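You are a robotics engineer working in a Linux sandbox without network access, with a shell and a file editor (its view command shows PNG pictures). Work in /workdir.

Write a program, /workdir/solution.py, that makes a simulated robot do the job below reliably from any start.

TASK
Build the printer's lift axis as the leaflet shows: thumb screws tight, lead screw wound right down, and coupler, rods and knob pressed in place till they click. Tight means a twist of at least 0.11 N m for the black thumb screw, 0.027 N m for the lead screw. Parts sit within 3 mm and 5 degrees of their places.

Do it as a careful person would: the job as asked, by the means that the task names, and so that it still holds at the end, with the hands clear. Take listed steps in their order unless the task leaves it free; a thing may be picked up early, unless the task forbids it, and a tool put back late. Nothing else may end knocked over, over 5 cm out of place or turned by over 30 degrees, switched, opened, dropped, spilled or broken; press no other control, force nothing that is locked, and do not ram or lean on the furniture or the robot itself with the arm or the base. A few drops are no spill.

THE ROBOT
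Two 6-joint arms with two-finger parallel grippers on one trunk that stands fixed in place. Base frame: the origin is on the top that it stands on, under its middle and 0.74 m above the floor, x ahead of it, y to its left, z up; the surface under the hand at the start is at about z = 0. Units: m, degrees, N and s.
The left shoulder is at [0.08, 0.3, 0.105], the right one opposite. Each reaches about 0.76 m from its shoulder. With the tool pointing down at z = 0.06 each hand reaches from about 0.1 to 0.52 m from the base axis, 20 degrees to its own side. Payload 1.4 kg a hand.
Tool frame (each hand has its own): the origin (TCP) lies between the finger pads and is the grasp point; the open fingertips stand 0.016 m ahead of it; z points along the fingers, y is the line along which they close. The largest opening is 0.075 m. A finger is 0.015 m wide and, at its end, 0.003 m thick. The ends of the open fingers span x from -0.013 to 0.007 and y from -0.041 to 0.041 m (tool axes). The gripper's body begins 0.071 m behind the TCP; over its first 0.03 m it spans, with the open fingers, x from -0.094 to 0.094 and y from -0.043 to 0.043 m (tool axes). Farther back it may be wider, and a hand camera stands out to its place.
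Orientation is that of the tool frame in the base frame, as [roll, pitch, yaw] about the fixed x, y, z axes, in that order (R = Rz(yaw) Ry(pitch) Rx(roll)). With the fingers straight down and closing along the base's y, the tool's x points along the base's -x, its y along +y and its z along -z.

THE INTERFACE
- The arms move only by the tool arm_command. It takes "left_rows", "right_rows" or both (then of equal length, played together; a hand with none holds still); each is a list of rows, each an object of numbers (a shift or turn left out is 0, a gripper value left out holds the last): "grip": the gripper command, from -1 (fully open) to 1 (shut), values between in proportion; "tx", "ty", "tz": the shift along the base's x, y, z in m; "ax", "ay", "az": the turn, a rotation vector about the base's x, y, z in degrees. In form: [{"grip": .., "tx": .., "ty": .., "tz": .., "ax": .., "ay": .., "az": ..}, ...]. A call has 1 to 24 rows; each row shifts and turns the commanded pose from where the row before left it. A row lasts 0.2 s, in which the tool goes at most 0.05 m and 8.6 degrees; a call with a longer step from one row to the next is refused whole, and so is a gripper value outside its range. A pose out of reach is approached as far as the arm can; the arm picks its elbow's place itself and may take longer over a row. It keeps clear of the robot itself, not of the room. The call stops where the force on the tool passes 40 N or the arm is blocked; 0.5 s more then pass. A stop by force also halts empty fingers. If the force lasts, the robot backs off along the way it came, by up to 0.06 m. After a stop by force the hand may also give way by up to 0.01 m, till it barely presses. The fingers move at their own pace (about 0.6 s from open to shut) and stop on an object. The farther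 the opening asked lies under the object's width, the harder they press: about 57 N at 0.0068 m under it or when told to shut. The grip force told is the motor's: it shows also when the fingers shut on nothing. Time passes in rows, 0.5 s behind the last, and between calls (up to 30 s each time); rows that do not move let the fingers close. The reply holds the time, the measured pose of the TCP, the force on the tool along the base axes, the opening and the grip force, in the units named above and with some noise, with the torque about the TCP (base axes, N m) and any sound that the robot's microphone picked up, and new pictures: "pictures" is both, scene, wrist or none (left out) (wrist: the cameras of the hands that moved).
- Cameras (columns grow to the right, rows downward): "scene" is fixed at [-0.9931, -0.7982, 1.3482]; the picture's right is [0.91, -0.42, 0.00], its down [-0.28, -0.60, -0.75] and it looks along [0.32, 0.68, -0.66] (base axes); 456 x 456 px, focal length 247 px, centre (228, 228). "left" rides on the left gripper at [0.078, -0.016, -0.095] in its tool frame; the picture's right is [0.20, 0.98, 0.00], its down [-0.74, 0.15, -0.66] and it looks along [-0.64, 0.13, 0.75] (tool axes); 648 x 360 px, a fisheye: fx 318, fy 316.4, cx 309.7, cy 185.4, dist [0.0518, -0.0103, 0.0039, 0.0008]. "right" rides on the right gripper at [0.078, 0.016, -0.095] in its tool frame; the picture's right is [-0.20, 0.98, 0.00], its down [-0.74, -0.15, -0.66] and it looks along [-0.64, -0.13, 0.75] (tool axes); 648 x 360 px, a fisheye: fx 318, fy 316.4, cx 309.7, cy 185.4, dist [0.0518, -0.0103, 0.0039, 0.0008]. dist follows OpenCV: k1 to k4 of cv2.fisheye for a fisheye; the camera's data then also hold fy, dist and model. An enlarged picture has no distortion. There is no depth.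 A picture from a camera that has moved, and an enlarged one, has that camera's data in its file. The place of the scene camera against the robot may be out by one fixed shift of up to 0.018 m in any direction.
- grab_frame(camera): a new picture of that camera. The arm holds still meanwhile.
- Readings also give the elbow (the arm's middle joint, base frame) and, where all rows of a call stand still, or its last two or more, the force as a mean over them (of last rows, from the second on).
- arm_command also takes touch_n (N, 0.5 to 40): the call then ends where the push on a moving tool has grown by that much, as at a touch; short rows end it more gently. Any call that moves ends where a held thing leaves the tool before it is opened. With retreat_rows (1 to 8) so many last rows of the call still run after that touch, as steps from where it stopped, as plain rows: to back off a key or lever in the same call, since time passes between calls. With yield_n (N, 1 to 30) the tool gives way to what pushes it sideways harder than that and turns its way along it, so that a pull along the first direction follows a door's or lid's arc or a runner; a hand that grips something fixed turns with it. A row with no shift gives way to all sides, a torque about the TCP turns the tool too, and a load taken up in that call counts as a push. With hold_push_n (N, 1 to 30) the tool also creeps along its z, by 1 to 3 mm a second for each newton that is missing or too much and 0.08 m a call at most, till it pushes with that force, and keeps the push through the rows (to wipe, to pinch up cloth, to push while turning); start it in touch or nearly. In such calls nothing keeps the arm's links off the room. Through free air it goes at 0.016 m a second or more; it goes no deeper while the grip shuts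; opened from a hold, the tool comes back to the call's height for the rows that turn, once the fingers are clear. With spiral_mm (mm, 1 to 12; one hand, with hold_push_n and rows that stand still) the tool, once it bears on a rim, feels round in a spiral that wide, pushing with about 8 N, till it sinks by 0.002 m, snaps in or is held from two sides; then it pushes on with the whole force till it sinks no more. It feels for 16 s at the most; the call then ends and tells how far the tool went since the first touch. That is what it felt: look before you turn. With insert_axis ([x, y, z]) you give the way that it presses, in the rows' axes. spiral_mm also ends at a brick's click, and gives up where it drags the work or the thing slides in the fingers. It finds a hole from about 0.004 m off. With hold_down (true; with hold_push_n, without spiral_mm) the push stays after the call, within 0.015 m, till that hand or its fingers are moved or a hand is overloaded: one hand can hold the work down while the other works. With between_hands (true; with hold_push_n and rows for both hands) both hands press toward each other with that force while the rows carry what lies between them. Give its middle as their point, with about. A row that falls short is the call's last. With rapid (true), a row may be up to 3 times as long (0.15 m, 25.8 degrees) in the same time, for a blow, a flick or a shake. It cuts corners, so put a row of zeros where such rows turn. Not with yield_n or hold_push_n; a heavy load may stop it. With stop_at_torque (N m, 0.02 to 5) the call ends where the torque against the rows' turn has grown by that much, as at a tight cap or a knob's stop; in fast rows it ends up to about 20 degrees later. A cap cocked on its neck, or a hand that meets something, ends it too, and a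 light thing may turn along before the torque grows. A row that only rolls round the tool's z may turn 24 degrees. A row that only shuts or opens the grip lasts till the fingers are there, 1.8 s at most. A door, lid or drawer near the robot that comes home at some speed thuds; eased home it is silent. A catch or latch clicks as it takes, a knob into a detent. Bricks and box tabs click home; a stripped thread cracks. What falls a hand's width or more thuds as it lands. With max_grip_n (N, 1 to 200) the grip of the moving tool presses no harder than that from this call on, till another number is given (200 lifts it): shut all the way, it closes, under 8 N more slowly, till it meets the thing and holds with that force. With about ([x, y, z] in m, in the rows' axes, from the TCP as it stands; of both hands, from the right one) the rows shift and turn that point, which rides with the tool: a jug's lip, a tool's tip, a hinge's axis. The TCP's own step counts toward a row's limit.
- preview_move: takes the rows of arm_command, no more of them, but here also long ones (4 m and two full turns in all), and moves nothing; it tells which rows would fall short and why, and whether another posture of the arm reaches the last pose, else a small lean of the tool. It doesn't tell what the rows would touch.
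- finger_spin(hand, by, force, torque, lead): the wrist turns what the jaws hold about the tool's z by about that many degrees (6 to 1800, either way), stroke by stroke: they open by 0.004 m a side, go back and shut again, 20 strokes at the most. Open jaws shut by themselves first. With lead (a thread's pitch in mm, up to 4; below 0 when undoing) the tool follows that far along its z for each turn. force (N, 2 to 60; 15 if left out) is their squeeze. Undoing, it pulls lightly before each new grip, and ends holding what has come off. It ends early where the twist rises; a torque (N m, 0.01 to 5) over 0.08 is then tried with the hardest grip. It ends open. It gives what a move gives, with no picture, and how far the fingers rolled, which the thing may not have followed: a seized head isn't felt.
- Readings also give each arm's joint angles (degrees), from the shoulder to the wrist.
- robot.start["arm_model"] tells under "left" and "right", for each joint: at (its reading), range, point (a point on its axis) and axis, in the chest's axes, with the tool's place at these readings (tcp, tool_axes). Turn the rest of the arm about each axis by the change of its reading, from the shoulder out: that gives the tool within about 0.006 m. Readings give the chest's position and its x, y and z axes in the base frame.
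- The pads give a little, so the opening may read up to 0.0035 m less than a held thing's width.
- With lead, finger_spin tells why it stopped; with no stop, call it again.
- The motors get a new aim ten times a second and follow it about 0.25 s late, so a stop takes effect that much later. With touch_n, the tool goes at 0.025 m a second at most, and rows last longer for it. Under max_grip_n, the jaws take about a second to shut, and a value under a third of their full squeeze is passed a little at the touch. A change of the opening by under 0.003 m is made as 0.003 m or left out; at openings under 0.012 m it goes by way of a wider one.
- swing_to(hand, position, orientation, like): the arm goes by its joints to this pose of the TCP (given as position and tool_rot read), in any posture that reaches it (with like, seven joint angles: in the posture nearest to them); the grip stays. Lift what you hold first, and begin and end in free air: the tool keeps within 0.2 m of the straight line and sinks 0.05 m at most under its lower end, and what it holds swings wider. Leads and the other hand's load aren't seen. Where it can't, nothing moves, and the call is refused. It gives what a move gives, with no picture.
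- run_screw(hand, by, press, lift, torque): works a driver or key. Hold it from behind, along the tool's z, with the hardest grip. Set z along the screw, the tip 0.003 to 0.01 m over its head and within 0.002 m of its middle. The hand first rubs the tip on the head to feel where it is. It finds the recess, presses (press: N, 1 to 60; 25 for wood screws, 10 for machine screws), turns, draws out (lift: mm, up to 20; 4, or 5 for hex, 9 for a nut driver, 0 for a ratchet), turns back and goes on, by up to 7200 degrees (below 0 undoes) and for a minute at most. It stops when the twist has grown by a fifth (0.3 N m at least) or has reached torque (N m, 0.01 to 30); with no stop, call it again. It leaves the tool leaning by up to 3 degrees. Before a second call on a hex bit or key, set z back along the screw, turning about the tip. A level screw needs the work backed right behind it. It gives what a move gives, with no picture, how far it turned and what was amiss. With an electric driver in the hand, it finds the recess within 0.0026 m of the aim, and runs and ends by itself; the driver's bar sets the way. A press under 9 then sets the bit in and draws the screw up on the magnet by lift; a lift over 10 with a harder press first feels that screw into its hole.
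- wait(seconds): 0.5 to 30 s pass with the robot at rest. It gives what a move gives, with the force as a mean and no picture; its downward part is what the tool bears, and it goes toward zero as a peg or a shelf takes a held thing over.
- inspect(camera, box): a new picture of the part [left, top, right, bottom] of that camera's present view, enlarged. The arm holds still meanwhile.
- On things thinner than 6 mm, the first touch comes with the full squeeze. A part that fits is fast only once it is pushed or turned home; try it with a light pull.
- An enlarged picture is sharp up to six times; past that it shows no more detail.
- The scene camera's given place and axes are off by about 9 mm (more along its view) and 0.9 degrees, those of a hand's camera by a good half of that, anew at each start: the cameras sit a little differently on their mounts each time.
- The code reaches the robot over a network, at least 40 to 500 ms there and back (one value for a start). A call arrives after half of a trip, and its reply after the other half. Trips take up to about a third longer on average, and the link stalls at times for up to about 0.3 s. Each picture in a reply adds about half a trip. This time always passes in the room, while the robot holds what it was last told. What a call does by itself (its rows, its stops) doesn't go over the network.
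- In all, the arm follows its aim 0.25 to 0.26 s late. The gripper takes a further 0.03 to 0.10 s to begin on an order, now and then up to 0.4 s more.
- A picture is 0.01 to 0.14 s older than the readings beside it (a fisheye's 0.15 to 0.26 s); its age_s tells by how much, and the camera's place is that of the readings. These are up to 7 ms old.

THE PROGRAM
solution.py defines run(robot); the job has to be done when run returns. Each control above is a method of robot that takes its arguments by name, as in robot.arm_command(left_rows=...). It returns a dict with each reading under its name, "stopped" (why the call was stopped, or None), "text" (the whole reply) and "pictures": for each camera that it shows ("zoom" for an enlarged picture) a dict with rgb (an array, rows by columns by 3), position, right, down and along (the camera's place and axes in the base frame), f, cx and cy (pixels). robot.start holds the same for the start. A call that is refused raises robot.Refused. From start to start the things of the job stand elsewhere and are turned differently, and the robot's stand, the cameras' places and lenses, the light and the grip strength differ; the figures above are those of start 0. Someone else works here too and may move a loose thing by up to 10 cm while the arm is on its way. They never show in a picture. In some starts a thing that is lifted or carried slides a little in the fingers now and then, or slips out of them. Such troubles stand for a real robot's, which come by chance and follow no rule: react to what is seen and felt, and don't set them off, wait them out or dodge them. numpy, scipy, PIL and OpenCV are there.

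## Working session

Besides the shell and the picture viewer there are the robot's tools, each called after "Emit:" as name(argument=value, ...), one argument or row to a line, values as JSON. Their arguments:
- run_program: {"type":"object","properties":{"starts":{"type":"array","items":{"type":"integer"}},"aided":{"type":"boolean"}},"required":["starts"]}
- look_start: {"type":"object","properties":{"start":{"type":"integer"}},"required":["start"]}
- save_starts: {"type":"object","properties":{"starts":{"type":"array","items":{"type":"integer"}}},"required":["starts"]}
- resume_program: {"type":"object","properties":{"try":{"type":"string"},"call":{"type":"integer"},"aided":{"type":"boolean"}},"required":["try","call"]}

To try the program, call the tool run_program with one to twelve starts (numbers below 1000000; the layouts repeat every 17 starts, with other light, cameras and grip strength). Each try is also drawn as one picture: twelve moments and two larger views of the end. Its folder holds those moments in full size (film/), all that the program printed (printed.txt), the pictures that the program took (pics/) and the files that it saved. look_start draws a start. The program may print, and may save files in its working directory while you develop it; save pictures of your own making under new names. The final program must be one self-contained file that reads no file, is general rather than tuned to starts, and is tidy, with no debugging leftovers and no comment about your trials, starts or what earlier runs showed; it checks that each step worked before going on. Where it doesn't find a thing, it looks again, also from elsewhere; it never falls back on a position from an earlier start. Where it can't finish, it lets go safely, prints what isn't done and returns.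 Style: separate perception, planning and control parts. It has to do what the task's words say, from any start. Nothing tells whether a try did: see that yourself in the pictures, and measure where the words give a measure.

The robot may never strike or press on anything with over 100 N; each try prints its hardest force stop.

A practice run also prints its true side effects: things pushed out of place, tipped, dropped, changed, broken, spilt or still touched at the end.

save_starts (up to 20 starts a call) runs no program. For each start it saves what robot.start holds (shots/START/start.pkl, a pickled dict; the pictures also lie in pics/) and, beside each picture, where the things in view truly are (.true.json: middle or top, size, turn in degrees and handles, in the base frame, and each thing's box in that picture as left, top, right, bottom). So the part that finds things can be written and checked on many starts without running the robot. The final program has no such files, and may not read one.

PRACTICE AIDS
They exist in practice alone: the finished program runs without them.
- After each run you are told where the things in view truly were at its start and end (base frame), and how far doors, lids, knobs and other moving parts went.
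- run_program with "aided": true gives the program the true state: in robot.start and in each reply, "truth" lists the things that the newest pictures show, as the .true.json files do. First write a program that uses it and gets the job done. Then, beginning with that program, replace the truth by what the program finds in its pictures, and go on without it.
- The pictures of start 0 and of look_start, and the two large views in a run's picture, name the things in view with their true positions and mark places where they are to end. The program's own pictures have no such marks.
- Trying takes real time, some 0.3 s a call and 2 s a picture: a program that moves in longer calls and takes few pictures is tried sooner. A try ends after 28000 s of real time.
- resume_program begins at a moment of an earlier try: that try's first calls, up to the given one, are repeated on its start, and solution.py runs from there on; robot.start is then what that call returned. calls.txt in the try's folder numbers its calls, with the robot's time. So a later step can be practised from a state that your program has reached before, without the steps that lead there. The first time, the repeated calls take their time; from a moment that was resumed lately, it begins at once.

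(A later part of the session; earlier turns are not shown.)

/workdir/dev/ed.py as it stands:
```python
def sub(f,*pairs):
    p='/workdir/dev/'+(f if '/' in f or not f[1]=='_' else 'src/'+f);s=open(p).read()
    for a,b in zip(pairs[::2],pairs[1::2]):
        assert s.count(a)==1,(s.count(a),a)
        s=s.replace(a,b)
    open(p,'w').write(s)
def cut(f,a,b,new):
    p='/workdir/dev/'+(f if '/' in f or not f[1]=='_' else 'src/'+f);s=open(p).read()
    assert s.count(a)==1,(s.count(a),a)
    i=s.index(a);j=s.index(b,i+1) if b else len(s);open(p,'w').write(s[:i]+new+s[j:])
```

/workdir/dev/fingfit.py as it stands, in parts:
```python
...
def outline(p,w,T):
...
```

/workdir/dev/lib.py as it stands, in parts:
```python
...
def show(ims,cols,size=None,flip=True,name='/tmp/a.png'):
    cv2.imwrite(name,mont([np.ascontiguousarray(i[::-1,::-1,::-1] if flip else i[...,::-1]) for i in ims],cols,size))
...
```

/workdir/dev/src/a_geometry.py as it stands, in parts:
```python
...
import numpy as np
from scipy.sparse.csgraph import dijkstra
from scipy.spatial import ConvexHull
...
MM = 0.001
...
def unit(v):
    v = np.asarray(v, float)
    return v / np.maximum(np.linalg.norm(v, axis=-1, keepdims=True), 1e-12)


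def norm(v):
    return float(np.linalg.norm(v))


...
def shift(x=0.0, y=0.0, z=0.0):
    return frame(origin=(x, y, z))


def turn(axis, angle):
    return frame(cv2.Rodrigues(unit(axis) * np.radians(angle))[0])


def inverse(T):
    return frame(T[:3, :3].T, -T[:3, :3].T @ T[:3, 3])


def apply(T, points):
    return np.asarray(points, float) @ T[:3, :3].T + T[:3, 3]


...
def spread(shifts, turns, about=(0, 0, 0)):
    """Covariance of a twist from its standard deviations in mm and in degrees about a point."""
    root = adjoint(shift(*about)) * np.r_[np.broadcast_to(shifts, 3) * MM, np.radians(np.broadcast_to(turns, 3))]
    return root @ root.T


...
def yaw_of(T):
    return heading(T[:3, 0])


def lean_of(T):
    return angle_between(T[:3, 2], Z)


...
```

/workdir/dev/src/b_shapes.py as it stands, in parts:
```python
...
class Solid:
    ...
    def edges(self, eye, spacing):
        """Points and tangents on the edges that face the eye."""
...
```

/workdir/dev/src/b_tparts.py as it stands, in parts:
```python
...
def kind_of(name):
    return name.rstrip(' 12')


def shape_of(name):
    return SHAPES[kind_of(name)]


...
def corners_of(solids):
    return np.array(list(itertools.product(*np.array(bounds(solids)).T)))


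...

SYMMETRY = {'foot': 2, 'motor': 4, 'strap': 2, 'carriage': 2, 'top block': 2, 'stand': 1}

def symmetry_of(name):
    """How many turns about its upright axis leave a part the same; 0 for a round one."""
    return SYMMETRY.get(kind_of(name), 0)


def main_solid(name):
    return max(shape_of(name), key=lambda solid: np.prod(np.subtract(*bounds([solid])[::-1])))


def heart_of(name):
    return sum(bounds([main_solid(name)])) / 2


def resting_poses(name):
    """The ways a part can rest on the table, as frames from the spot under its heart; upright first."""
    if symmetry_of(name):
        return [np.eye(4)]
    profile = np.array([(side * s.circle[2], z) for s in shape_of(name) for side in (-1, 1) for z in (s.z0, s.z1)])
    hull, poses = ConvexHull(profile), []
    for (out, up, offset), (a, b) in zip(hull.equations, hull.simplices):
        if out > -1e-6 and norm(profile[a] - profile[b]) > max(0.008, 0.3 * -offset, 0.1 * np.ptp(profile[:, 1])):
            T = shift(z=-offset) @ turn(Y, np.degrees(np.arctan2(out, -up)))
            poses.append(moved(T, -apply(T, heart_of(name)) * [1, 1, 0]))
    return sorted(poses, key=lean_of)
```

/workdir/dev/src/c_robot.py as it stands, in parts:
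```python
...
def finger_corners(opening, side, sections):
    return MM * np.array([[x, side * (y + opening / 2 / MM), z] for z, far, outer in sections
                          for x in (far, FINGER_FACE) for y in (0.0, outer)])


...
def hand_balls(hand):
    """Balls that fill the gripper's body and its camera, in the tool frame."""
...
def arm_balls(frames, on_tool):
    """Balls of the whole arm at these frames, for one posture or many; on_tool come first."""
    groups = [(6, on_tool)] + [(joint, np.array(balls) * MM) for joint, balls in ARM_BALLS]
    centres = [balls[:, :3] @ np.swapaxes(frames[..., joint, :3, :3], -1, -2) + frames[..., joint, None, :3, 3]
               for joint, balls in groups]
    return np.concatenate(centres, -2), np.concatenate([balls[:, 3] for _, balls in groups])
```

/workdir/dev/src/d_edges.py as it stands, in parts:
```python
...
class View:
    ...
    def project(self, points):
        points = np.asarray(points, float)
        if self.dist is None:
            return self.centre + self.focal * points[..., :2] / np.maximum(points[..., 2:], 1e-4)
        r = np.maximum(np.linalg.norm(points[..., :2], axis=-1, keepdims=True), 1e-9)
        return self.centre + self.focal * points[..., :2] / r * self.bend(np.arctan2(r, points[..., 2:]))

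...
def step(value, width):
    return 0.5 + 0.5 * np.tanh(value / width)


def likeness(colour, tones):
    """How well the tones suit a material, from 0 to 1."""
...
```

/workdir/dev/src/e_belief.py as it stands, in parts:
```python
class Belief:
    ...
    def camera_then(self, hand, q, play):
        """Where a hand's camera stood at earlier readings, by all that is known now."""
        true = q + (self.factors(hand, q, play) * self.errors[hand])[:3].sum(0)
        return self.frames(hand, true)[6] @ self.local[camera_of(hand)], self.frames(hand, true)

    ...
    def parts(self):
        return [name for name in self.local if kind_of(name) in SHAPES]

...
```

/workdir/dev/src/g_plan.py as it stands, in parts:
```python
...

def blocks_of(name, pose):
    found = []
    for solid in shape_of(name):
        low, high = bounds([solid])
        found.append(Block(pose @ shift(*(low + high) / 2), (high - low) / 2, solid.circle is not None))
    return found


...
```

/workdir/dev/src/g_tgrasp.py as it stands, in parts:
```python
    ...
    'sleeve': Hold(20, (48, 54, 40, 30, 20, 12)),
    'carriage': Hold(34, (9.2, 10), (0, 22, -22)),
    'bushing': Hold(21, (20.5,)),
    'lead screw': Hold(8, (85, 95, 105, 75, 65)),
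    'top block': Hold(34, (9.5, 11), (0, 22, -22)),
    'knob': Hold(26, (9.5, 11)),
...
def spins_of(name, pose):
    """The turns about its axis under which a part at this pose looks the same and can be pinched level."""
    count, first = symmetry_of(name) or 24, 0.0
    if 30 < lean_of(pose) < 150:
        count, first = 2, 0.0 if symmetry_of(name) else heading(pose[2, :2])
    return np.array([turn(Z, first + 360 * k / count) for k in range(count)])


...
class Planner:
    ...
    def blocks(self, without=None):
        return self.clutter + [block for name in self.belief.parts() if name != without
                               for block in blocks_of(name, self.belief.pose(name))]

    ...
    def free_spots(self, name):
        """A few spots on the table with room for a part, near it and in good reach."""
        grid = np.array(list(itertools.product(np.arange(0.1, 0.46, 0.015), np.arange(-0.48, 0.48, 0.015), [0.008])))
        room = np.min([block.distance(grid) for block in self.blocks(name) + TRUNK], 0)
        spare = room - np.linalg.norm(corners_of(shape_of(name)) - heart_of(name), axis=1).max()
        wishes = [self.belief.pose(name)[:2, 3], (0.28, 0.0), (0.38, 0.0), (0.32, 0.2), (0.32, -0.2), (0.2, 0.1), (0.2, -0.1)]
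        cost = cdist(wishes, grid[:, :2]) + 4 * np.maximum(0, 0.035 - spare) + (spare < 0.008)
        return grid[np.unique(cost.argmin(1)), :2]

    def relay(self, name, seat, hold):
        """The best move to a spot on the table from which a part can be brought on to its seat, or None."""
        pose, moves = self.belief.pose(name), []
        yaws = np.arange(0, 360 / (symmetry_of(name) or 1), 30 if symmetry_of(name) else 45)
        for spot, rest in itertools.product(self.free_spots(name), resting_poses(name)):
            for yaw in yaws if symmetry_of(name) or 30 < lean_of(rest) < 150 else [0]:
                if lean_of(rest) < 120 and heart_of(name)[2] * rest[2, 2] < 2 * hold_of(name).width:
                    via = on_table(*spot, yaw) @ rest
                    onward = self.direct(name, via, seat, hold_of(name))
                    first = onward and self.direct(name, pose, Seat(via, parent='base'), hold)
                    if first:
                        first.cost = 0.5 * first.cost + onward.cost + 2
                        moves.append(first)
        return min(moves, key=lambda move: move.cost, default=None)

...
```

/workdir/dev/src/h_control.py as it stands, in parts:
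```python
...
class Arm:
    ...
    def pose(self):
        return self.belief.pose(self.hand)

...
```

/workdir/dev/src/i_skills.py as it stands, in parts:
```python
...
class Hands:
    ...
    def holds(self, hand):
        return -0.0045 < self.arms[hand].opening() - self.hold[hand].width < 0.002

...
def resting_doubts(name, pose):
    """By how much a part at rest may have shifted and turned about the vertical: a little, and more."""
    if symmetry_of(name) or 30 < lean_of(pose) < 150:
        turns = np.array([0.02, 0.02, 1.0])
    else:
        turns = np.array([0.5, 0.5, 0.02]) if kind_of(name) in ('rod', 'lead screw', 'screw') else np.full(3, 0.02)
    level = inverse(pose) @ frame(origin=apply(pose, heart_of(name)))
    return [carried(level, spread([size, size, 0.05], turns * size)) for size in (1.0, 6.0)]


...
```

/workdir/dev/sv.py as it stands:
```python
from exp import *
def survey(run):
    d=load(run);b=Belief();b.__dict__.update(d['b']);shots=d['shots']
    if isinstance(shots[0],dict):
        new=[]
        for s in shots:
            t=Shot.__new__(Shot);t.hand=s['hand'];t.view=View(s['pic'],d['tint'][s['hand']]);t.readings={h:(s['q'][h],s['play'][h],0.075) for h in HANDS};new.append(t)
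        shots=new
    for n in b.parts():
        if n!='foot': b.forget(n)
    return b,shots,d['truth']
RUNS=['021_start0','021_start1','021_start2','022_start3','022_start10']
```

```bash
cd /workdir/dev; cat > src/f_map.py <<'E'


def shades(view):
    """For each pixel of a wide picture, how much it looks like the table's wood and like each material."""
    tones = view.tones(view.smooth)
    red, blue, light = np.moveaxis(tones, -1, 0)
    woody = step(0.085 - np.abs(red), 0.02) * step(0.1 - np.abs(blue), 0.025) * step(0.13 - blue + red, 0.025)
    light = light - np.percentile(light[woody >= min(0.5, woody.max())], 65)
    found = {colour: likeness(colour, tones) for colour in ('teal', 'blue', 'gold')}
    warm, redder = likeness('red', tones), step(blue + 0.2, 0.08)
    plain = np.clip(1 - warm - sum(found.values()), 0, 1)
    return {**found, 'red': warm * redder, 'orange': warm * (1 - redder), 'wood': woody * step(light + 0.95, 0.12),
            'dark': plain * step(-0.75 - light, 0.15),
            'white': plain * step(blue - red - 0.12, 0.03) * step(light + 0.45, 0.1)}


class TableMap:
    """What several wide pictures agree on, over a grid on the table."""

    CELL = 0.0025

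    def __init__(self, belief, shots, low=(-0.04, -0.62), high=(0.68, 0.62), known=()):
        self.low, self.views = np.array(low), []
        self.grid = np.stack(np.meshgrid(*(np.arange(a, b, self.CELL) for a, b in zip(low, high)), indexing='ij'), -1)
        for shot in shots:
            to_camera = inverse(belief.camera_then(shot.hand, *shot.readings[shot.hand][:2])[0])
            maps = shades(shot.view)
            seen = self.open_pixels(belief, shot, to_camera, known)
            self.views.append((shot.view, to_camera, np.stack([seen, *(seen * m for m in maps.values())], -1).astype(np.float32)))
        self.colours = list(maps)

    @staticmethod
    def open_pixels(belief, shot, to_camera, known):
        """The pixels of a shot that neither the robot nor a known part covers."""
        view, seen = shot.view, np.ones(shot.view.rgb.shape[:2], np.uint8)

        def cover(points):
            if (points[:, 2] > 0.01).all():
                ways = (points[:, None] + np.linspace(0, 1, 4)[:, None, None, None] * (points - points[:, None])).reshape(-1, 3)
                cv2.fillConvexPoly(seen, cv2.convexHull(np.rint(view.project(ways)).astype(np.int32)), 0)

        for hand in HANDS:
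            frames = to_camera @ belief.camera_then(hand, *shot.readings[hand][:2])[1]
            for side, first in itertools.product((-1, 1), range(len(FINGER_SECTIONS) - 1)):
                cover(apply(frames[6], finger_corners(shot.readings[hand][2], side, FINGER_SECTIONS[first:first + 2])))
            centres, radii = arm_balls(frames, hand_balls(hand))
            first = len(hand_balls(hand)) * (hand == shot.hand)
            for centre, radius in zip(centres[first:], radii[first:]):
                cover(centre + 1.25 * radius * BALL_POINTS)
        for name in known:
            for solid in shape_of(name):
                rim = solid.outline[::max(1, len(solid.outline) // 9)]
                cover(apply(to_camera @ belief.pose(name), [(*p, z) for p in rim for z in (solid.z0, solid.z1)]))
        return cv2.erode(seen, np.ones((5, 5), np.uint8)).astype(np.float32)

    def votes(self, points):
        """For points in the room: in how many pictures each is seen, and in how many it has each colour."""
        total = 0.0
        for view, to_camera, layers in self.views:
            local = apply(to_camera, points)
            pixels = np.rint(view.project(local)).astype(int)
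            usable = view.holds(pixels, 1) & (local[..., 2] > 0.04)
            weight = usable * np.clip((0.75 - np.linalg.norm(local, axis=-1)) / 0.25, 0, 1)
            pixels *= usable[..., None]
            total = total + weight[..., None].astype(np.float32) * layers[pixels[..., 1], pixels[..., 0]]
        return total[..., 0], dict(zip(self.colours, np.moveaxis(total[..., 1:], -1, 0)))

    def level(self, height):
        return self.votes(np.dstack([self.grid, np.full(self.grid.shape[:2], height)]))


BALL_POINTS = unit([p for p in itertools.product((-1, 0, 1), repeat=3) if sum(map(abs, p)) in (1, 3)])
E
cat > /tmp/t5.py <<'E'
import sys;sys.path.insert(0,'/workdir/dev')
from sv import *
COL=dict(teal=(0,160,160),blue=(0,0,255),gold=(255,220,0),red=(255,0,0),orange=(255,120,0),wood=(120,100,70),dark=(255,0,255),white=(255,255,255))
ims=[]
for run in sys.argv[2:]:
  b,shots,truth=survey(run);t=time.time();m=TableMap(b,shots);print(time.time()-t)
  for h in map(float,sys.argv[1].split(',')):
    t=time.time();n,v=m.level(h);print(time.time()-t)
    im=sum((v[c]/(n+0.3))[...,None]**2*np.array(COL[c]) for c in COL);im[n<1.3,1]+=60;im=np.clip(im,0,255).astype(np.uint8)
    ims.append(cv2.resize(im,None,fx=1.4,fy=1.4))
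show(ims,2)
E
python3 /tmp/t5.py 0.01,0.045 022_start3 021_start0
```

```text
0.31479501724243164
0.24893808364868164
0.23018336296081543
0.3067913055419922
0.24099516868591309
0.24075007438659668
```

View /tmp/a.png

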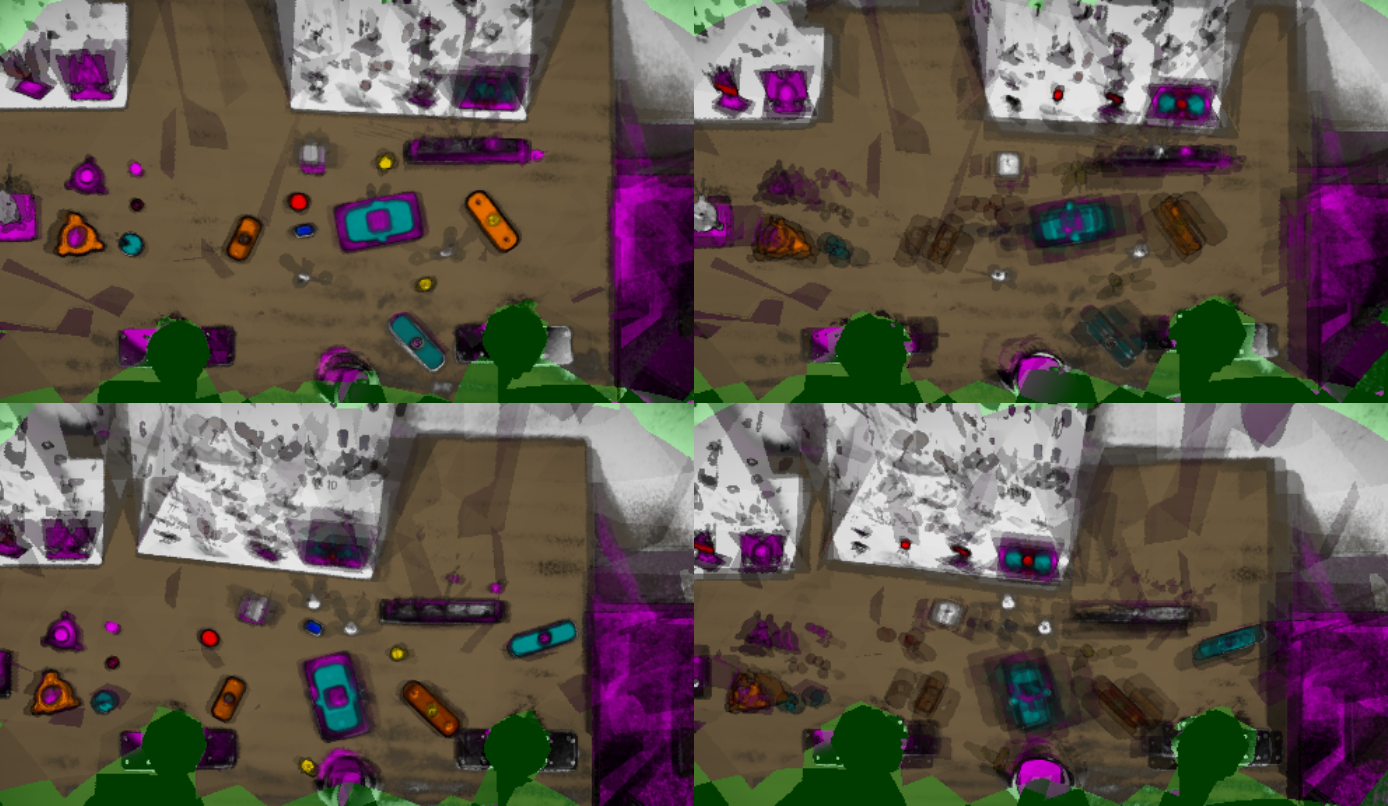

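```bash
cd /workdir/dev; python3 - <<'E'
from ed import *
sub('f_map.py','''    def level(self, height):
        return self.votes(np.dstack([self.grid, np.full(self.grid.shape[:2], height)]))
''','''    def level(self, height):
        height = round(height / 0.004) * 0.004
        if height not in self.levels:
            self.levels[height] = self.votes(np.dstack([self.grid, np.full(self.grid.shape[:2], height)]))
        return self.levels[height]

    def candidates(self, name):
        """Merits and poses of the places where a part may rest, best first."""
        main, best = main_solid(name), np.zeros(self.grid.shape[:2], np.float32)
        poses, choice = [], np.zeros(best.shape, int)
        for rest in resting_poses(name):
            low, high = np.sort(apply(rest, np.outer([main.z0, main.z1], Z))[:, 2])
            height = (low + high) / 2 if is_lying(rest) else max(high - 0.005, (low + high) / 2)
            seen, votes = self.level(height)
            own = sum(votes[colour] for colour in LOOKS.get(kind_of(name), [main.colour])) / (seen + 0.3)
            bare = np.minimum(1, (votes['wood'] + 0.2) / (0.4 * seen + 0.2))
            for yaw in yaws_of(name, rest, 7.5 if main.z1 - main.z0 > 0.1 or symmetry_of(name) else 22.5):
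                inside, ring = self.stencil(name, turn(Z, yaw) @ rest, height)
                merit = cv2.filter2D(own, -1, inside - 0.7 * ring) + 0.4 * (cv2.filter2D(bare, -1, ring) - 1)
                choice[merit > best], best = len(poses), np.maximum(best, merit)
                poses.append(turn(Z, yaw) @ rest)
        peaks = np.argwhere((best > 0.22) & (best == cv2.dilate(best, np.ones((11, 11)))))
        found = [(float(best[i, j]), shift(*self.grid[i, j]) @ poses[choice[i, j]]) for i, j in peaks]
        return sorted(found, key=lambda candidate: -candidate[0])

    def stencil(self, name, pose, height):
        """Weights for the cells within a part's main body, and for a ring round the part."""
        cells = int((reach_of(name) + 0.01) / self.CELL)
        span = self.CELL * np.arange(-cells, cells + 1)
        points = np.array(list(itertools.product(span, span, [height])))
        distances = [block.distance(points) for block in blocks_of(name, pose)]
        inside, gap = distances[shape_of(name).index(main_solid(name))] < -0.001, np.min(distances, 0)
        return [(mask / mask.sum()).reshape(len(span), -1).astype(np.float32) for mask in (inside, (gap > 0.003) & (gap < 0.009))]

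    def heights(self):
        """How high things may stand on each cell: till a picture shows wood through the room above it."""
        seen, votes = self.level(0.004)
        wood = votes['wood'] > 0.3 * seen
        on_table_ = cv2.erode((wood.mean(0) > 0.15).astype(np.uint8), np.ones((17, 1)))[:, 0] > 0
        standing = ((seen > 0.9) | (self.grid[..., 0] > 0.56)) & ~wood & on_table_
        standing = cv2.morphologyEx(standing.astype(np.uint8), cv2.MORPH_OPEN, np.ones((3, 3))) > 0
        heights = 0.012 * standing
        for height in np.arange(0.012, 0.28, 0.01):
            count, colours = self.votes(np.c_[self.grid[standing], np.full(standing.sum(), height)])
            blind = (count < 0.5) & (self.grid[standing][:, 0] < 0.35)
            standing[standing] = (colours['wood'] < np.maximum(0.7, 0.2 * count)) & ~blind
            heights[standing] = height + 0.01
        return np.minimum(cv2.morphologyEx(heights, cv2.MORPH_CLOSE, np.ones((5, 5))), self.leaflet_slopes(heights > 0))

    def leaflet_slopes(self, covered):
        """The greatest height on each cell that the leaflets have, which lean back from their front edges."""
        seen, votes = self.level(0.004)
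        limit = np.full(covered.shape, np.inf)
        paper = cv2.morphologyEx(covered.astype(np.uint8), cv2.MORPH_OPEN, np.ones((31, 31)))
        count, labels = cv2.connectedComponents(paper)
        for label in range(1, count):
            sheet = labels == label
            if votes['white'][sheet].sum() > 0.4 * seen[sheet].sum():
                front = cv2.erode(np.where(sheet, self.grid[..., 0], 9.0).min(0), np.ones((21, 1)))[:, 0]
                sheet = cv2.dilate(sheet.astype(np.uint8), np.ones((5, 5))) > 0
                limit[sheet] = np.maximum(0.02, 0.03 + 2.4 * (self.grid[..., 0] - front))[sheet]
        return limit
''',"self.low, self.views = np.array(low), []","self.low, self.views, self.levels = np.array(low), [], {}",
"BALL_POINTS = unit(","LOOKS = {'motor': ['dark', 'white'], 'stand': ['dark', 'white'], 'rod': ['dark', 'white'], 'lead screw': ['dark', 'white'],\n         'carriage': ['orange', 'gold']}\nBALL_POINTS = unit(")
sub('b_tparts.py','''def resting_poses(name):''','''def reach_of(name):
    return float(np.linalg.norm(corners_of(shape_of(name)) - heart_of(name), axis=1).max())


def is_lying(pose):
    return 30 < lean_of(pose) < 150


def yaws_of(name, rest, step_):
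    """Turns about the vertical, so many degrees apart, that tell a part's poses in one way of resting apart."""
    if symmetry_of(name) or is_lying(rest):
        return np.arange(0, 360 / (symmetry_of(name) or 1), step_)
    return np.zeros(1)


def resting_poses(name):''',"'stand': 1}","'stand': 2}")
sub('g_tgrasp.py',"if 30 < lean_of(pose) < 150:\n        count","if is_lying(pose):\n        count",
"spare = room - np.linalg.norm(corners_of(shape_of(name)) - heart_of(name), axis=1).max()","spare = room - reach_of(name)",
"        yaws = np.arange(0, 360 / (symmetry_of(name) or 1), 30 if symmetry_of(name) else 45)\n","",
"for yaw in yaws if symmetry_of(name) or 30 < lean_of(rest) < 150 else [0]:","for yaw in yaws_of(name, rest, 30 if symmetry_of(name) else 45):")
sub('i_skills.py',"if symmetry_of(name) or 30 < lean_of(pose) < 150:","if symmetry_of(name) or is_lying(pose):")
sub('g_plan.py','''def blocks_of(name, pose):''','''class Clutter:
    """All that stands on the table beside the known parts, from its height on each cell of a map."""

    def __init__(self, heights, low, cell):
        heights, self.cell = cv2.dilate(heights, np.ones((2, 2)))[1::2, 1::2], 2 * cell
        self.low, levels = np.r_[low + cell / 2, 0.0], np.arange(0, 0.33, self.cell)
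        self.field = distance_transform_edt(heights[..., None] <= levels) * self.cell - self.cell / 2
        self.extent = (np.array(self.field.shape) - 1) * self.cell / 2
        self.pose = shift(*self.low + self.extent)

    def distance(self, points):
        return map_coordinates(self.field, ((points - self.low) / self.cell).T, order=1, mode='nearest')


def blocks_of(name, pose):''')
sub('a_geometry.py','from scipy.sparse','from scipy.ndimage import distance_transform_edt, map_coordinates\nfrom scipy.sparse')
E
cat > /tmp/t6.py <<'E'
import sys;sys.path.insert(0,'/workdir/dev')
from sv import *
ims=[]
for run in sys.argv[1:] or RUNS:
    b,shots,truth=survey(run);t=time.time();m=TableMap(b,shots);out=[]
    for k in('stand','carriage','top block','strap','motor','knob','coupler','bushing','sleeve','screw'):
        c=m.candidates(k);tr=[th['centre'] for th in truth if TRUE.get(th['name'])==(k if k!='stand' else 'lead screw')];s=[];got=0
        for merit,T in c:
            p=apply(T,heart_of(k))
            if any(min(bl.distance(np.array([[p[0],p[1],bl.pose[2,3]]]))[0] for bl in blocks_of(n,b.pose(n)))<0.001 for n in b.parts()): continue
            d=min([norm((p-q)[:2]) for q in tr] or [9]);ok=d<0.014
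            s.append('%.2f%s'%(merit,'(%.0f,%.0f°)'%(d*1e3,lean_of(T)) if ok else 'x'))
            if ok: got+=1;b.put(k+' %d'%got,'base',T,spread(1,1))
            if len(s)>=len(tr)+1 and got or len(s)>3: break
        out.append(k[:5]+' '+' '.join(s))
    print(run,' | '.join(out),'%.1fs'%(time.time()-t))
    S=b.pose('stand 1');S=S if S[1,0]>0 else S@turn(Z,180)
    for n,xx in(('rod 1',84),('rod 2',42),('lead screw',0)): b.put(n,'base',S@shift(xx*MM,0,0.005),spread(1,1))
    t=time.time();m=TableMap(b,shots,known=b.parts());H=m.heights();c=Clutter(H,m.low,m.CELL);print('  clutter %.1fs'%(time.time()-t))
    im=cv2.applyColorMap((np.sqrt(H/0.3)*255).astype(np.uint8),cv2.COLORMAP_JET)[...,::-1].copy();im[H==0]=0
    for n in b.parts():
        p=((apply(b.pose(n),heart_of(n))[:2]-m.low)/m.CELL).astype(int);cv2.circle(im,(int(p[1]),int(p[0])),2,(255,255,255),-1)
    ims.append(im)
show(ims,3)
E
python3 /tmp/t6.py
```

```text
021_start0 stand 0.37x 0.36x 0.36x 0.33x | carri 0.46(3,0°) 0.34x | top b 0.68(5,0°) 0.33x | strap 0.57(3,0°) 0.39x | motor 0.58(12,0°) 0.41x | knob 0.85(5,0°) 0.27x | coupl 0.60(4,90°) | bushi 0.78(3,90°) 0.77(5,78°) | sleev 0.70(4,0°) 0.63(5,0°) 0.54x | screw 0.88x 0.76(13,90°) 0.63x 4.4sTraceback (most recent call last):
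  File "/tmp/t6.py", line 17, in <module>
    S=b.pose('stand 1');S=S if S[1,0]>0 else S@turn(Z,180)
  File "/workdir/dev/src/e_belief.py", line 100, in pose
    return self.pose(self.parent[name]) @ self.local[name]
                     ~~~~~~~~~~~^^^^^^
KeyError: 'stand 1'
```

View /tmp/a.png

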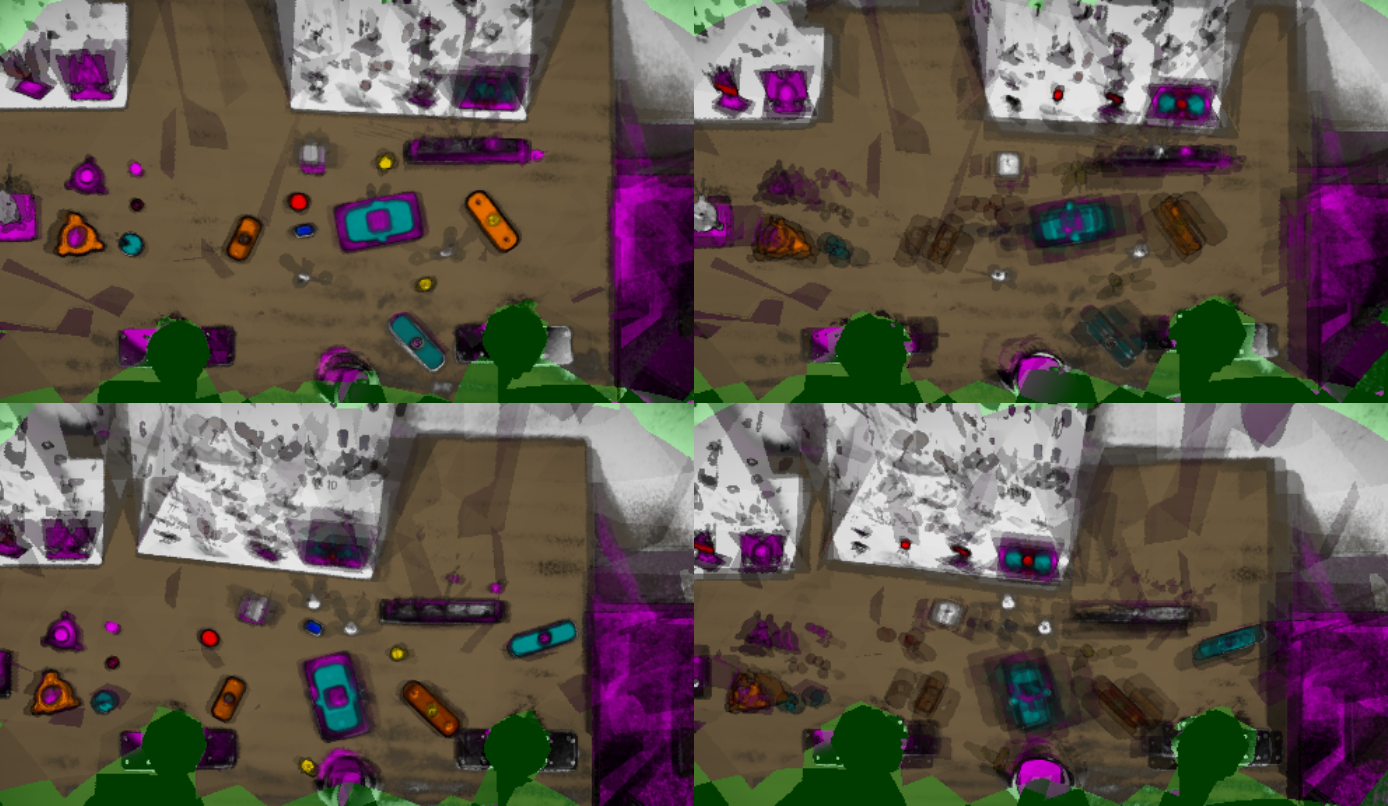

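```bash
cd /workdir/dev; python3 - <<'E'
from ed import *
sub('f_map.py',"""            'dark': plain * step(-0.75 - light, 0.15),
            'white': plain * step(blue - red - 0.12, 0.03) * step(light + 0.45, 0.1)}""","""            'dark': plain * dark, 'white': plain * neutral * step(light + 0.45, 0.1), 'grey': plain * np.maximum(neutral, dark)}""",
"    plain = np.clip(1 - warm - sum(found.values()), 0, 1)\n","    plain = np.clip(1 - warm - sum(found.values()), 0, 1)\n    dark, neutral = step(-0.75 - light, 0.15), step(blue - red - 0.12, 0.03)\n",
"{'motor': ['dark', 'white'], 'stand': ['dark', 'white'], 'rod': ['dark', 'white'], 'lead screw': ['dark', 'white'],\n         'carriage': ['orange', 'gold']}","{'motor': ['grey'], 'stand': ['grey'], 'rod': ['grey'], 'lead screw': ['grey'], 'carriage': ['orange', 'red', 'gold'],\n         'strap': ['orange', 'red']}",
"""        distances = [block.distance(points) for block in blocks_of(name, pose)]
        inside, gap = distances[shape_of(name).index(main_solid(name))] < -0.001, np.min(distances, 0)
""","""        blocks = blocks_of(name, pose)
        inside = blocks[shape_of(name).index(main_solid(name))].distance(points) < -0.001
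        gap = np.min([block.distance(np.c_[points[:, :2], np.full(len(points), block.pose[2, 3])]) for block in blocks], 0)
""","inside - 0.7 * ring) + 0.4 * (","inside - 0.7 * ring) + 0.6 * (")
E
python3 /tmp/t6.py
```

```text
021_start0 stand 0.75x 0.41x 0.41x 0.38x | carri 0.68(3,0°) 0.45x | top b 0.67(5,0°) 0.31x | strap 0.75(3,0°) 0.43x | motor 0.60(9,0°) 0.54x | knob 0.84(5,0°) 0.27x | coupl 0.60(4,90°) | bushi 0.78(3,78°) 0.77(5,78°) | sleev 0.70(5,0°) 0.63(5,0°) 0.47x | screw 0.88x 0.76(13,90°) 0.59x 4.2sTraceback (most recent call last):
  File "/tmp/t6.py", line 17, in <module>
    S=b.pose('stand 1');S=S if S[1,0]>0 else S@turn(Z,180)
  File "/workdir/dev/src/e_belief.py", line 100, in pose
    return self.pose(self.parent[name]) @ self.local[name]
                     ~~~~~~~~~~~^^^^^^
KeyError: 'stand 1'
```

```bash
cd /workdir/dev; sed -i 's/ok=d<0.014/ok=d<0.014 or (k=="stand" and not s)/' /tmp/t6.py; python3 /tmp/t6.py; python3 - <<'E'
from sv import *
b,shots,truth=survey('021_start0');m=TableMap(b,shots)
for k,tn in(('stand','lead screw'),('motor','lift motor'),('screw','black thumb screw')): print(k,[(round(a,2),apply(T,heart_of(k))[:2].round(3).tolist(),round(yaw_of(T))) for a,T in m.candidates(k)[:5]],[t['centre'] for t in truth if t['name']==tn])
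E
```

```text
021_start0 stand 0.75(14,0°) 0.41x | carri 0.68(3,0°) 0.45x | top b 0.67(5,0°) 0.31x | strap 0.75(3,0°) 0.43x | motor 0.60(9,0°) 0.53x | knob 0.84(5,0°) 0.27x | coupl 0.60(4,90°) | bushi 0.78(3,78°) 0.77(5,78°) | sleev 0.70(5,0°) 0.63(5,0°) 0.47x | screw 0.88x 0.76(13,90°) 0.59x 4.2s
  clutter 2.0s
021_start1 stand 0.81(9,0°) 0.56x | carri 0.80(1,0°) 0.48x | top b 0.55(0,0°) | strap 0.75(2,0°) 0.39x | motor 0.60(5,0°) 0.54x | knob 0.83(1,0°) | coupl 0.60(1,90°) | bushi 0.80(1,78°) 0.77(4,78°) | sleev 0.76(4,0°) 0.76(3,0°) 0.52x | screw 0.88x 0.84(10,180°) 0.60x 4.4s
  clutter 1.6s
021_start2 stand 0.81(8,0°) 0.40x | carri 0.76(5,0°) 0.38x | top b 0.63(1,0°) 0.23x | strap 0.67(3,0°) 0.46x | motor 0.58(7,0°) 0.55x | knob 0.81(3,0°) | coupl 0.58(2,90°) | bushi 0.83(4,90°) 0.70(1,78°) | sleev 0.76(4,0°) 0.75(4,0°) 0.46x | screw 0.89(12,90°) 0.86x 0.66x 4.5s
  clutter 1.6s
022_start3 stand 0.78(10,0°) 0.41x | carri 0.76(4,0°) 0.43x | top b 0.53(2,0°) 0.22x | strap 0.75(3,0°) 0.42x | motor 0.62(7,0°) 0.56x | knob 0.85(2,0°) | coupl 0.54(2,90°) | bushi 0.83(4,78°) 0.73(1,90°) | sleev 0.76(4,0°) 0.75(2,0°) 0.48x | screw 0.87x 0.77(12,74°) 0.67x 4.5s
  clutter 1.8s
022_start10 stand 0.82(9,0°) 0.52x | carri 0.84(2,0°) 0.42x | top b 0.65(3,0°) 0.23x | strap 0.73(4,0°) 0.41x | motor 0.57x 0.51x 0.50x 0.50x | knob 0.86(2,0°) 0.25x | coupl 0.54(3,90°) | bushi 0.80(1,90°) 0.80(4,78°) | sleev 0.72(3,0°) 0.69(1,0°) 0.51x | screw 0.90x 0.87(7,74°) 0.66x 4.3s
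  clutter 1.7s
stand [(0.75, [0.3, -0.178], 90), (0.41, [0.4, 0.532], 90), (0.41, [0.383, 0.047], 82), (0.38, [0.408, 0.275], 82), (0.38, [0.475, 0.447], 0)] [[0.312, -0.17, 0.073]]
motor [(0.6, [0.308, 0.157], 0), (0.54, [0.303, -0.248], 0), (0.53, [0.263, 0.502], 0), (0.53, [0.175, 0.617], 0), (0.53, [0.073, 0.387], 0)] [[0.309, 0.166, 0.03]]
screw [(0.88, [0.278, 0.422], 90), (0.76, [0.348, -0.268], 90), (0.59, [0.085, 0.367], 180), (0.52, [0.365, -0.195], 180), (0.47, [0.09, -0.253], 90)] [[0.379, -0.193, 0.009], [0.36, -0.27, 0.009]]
```

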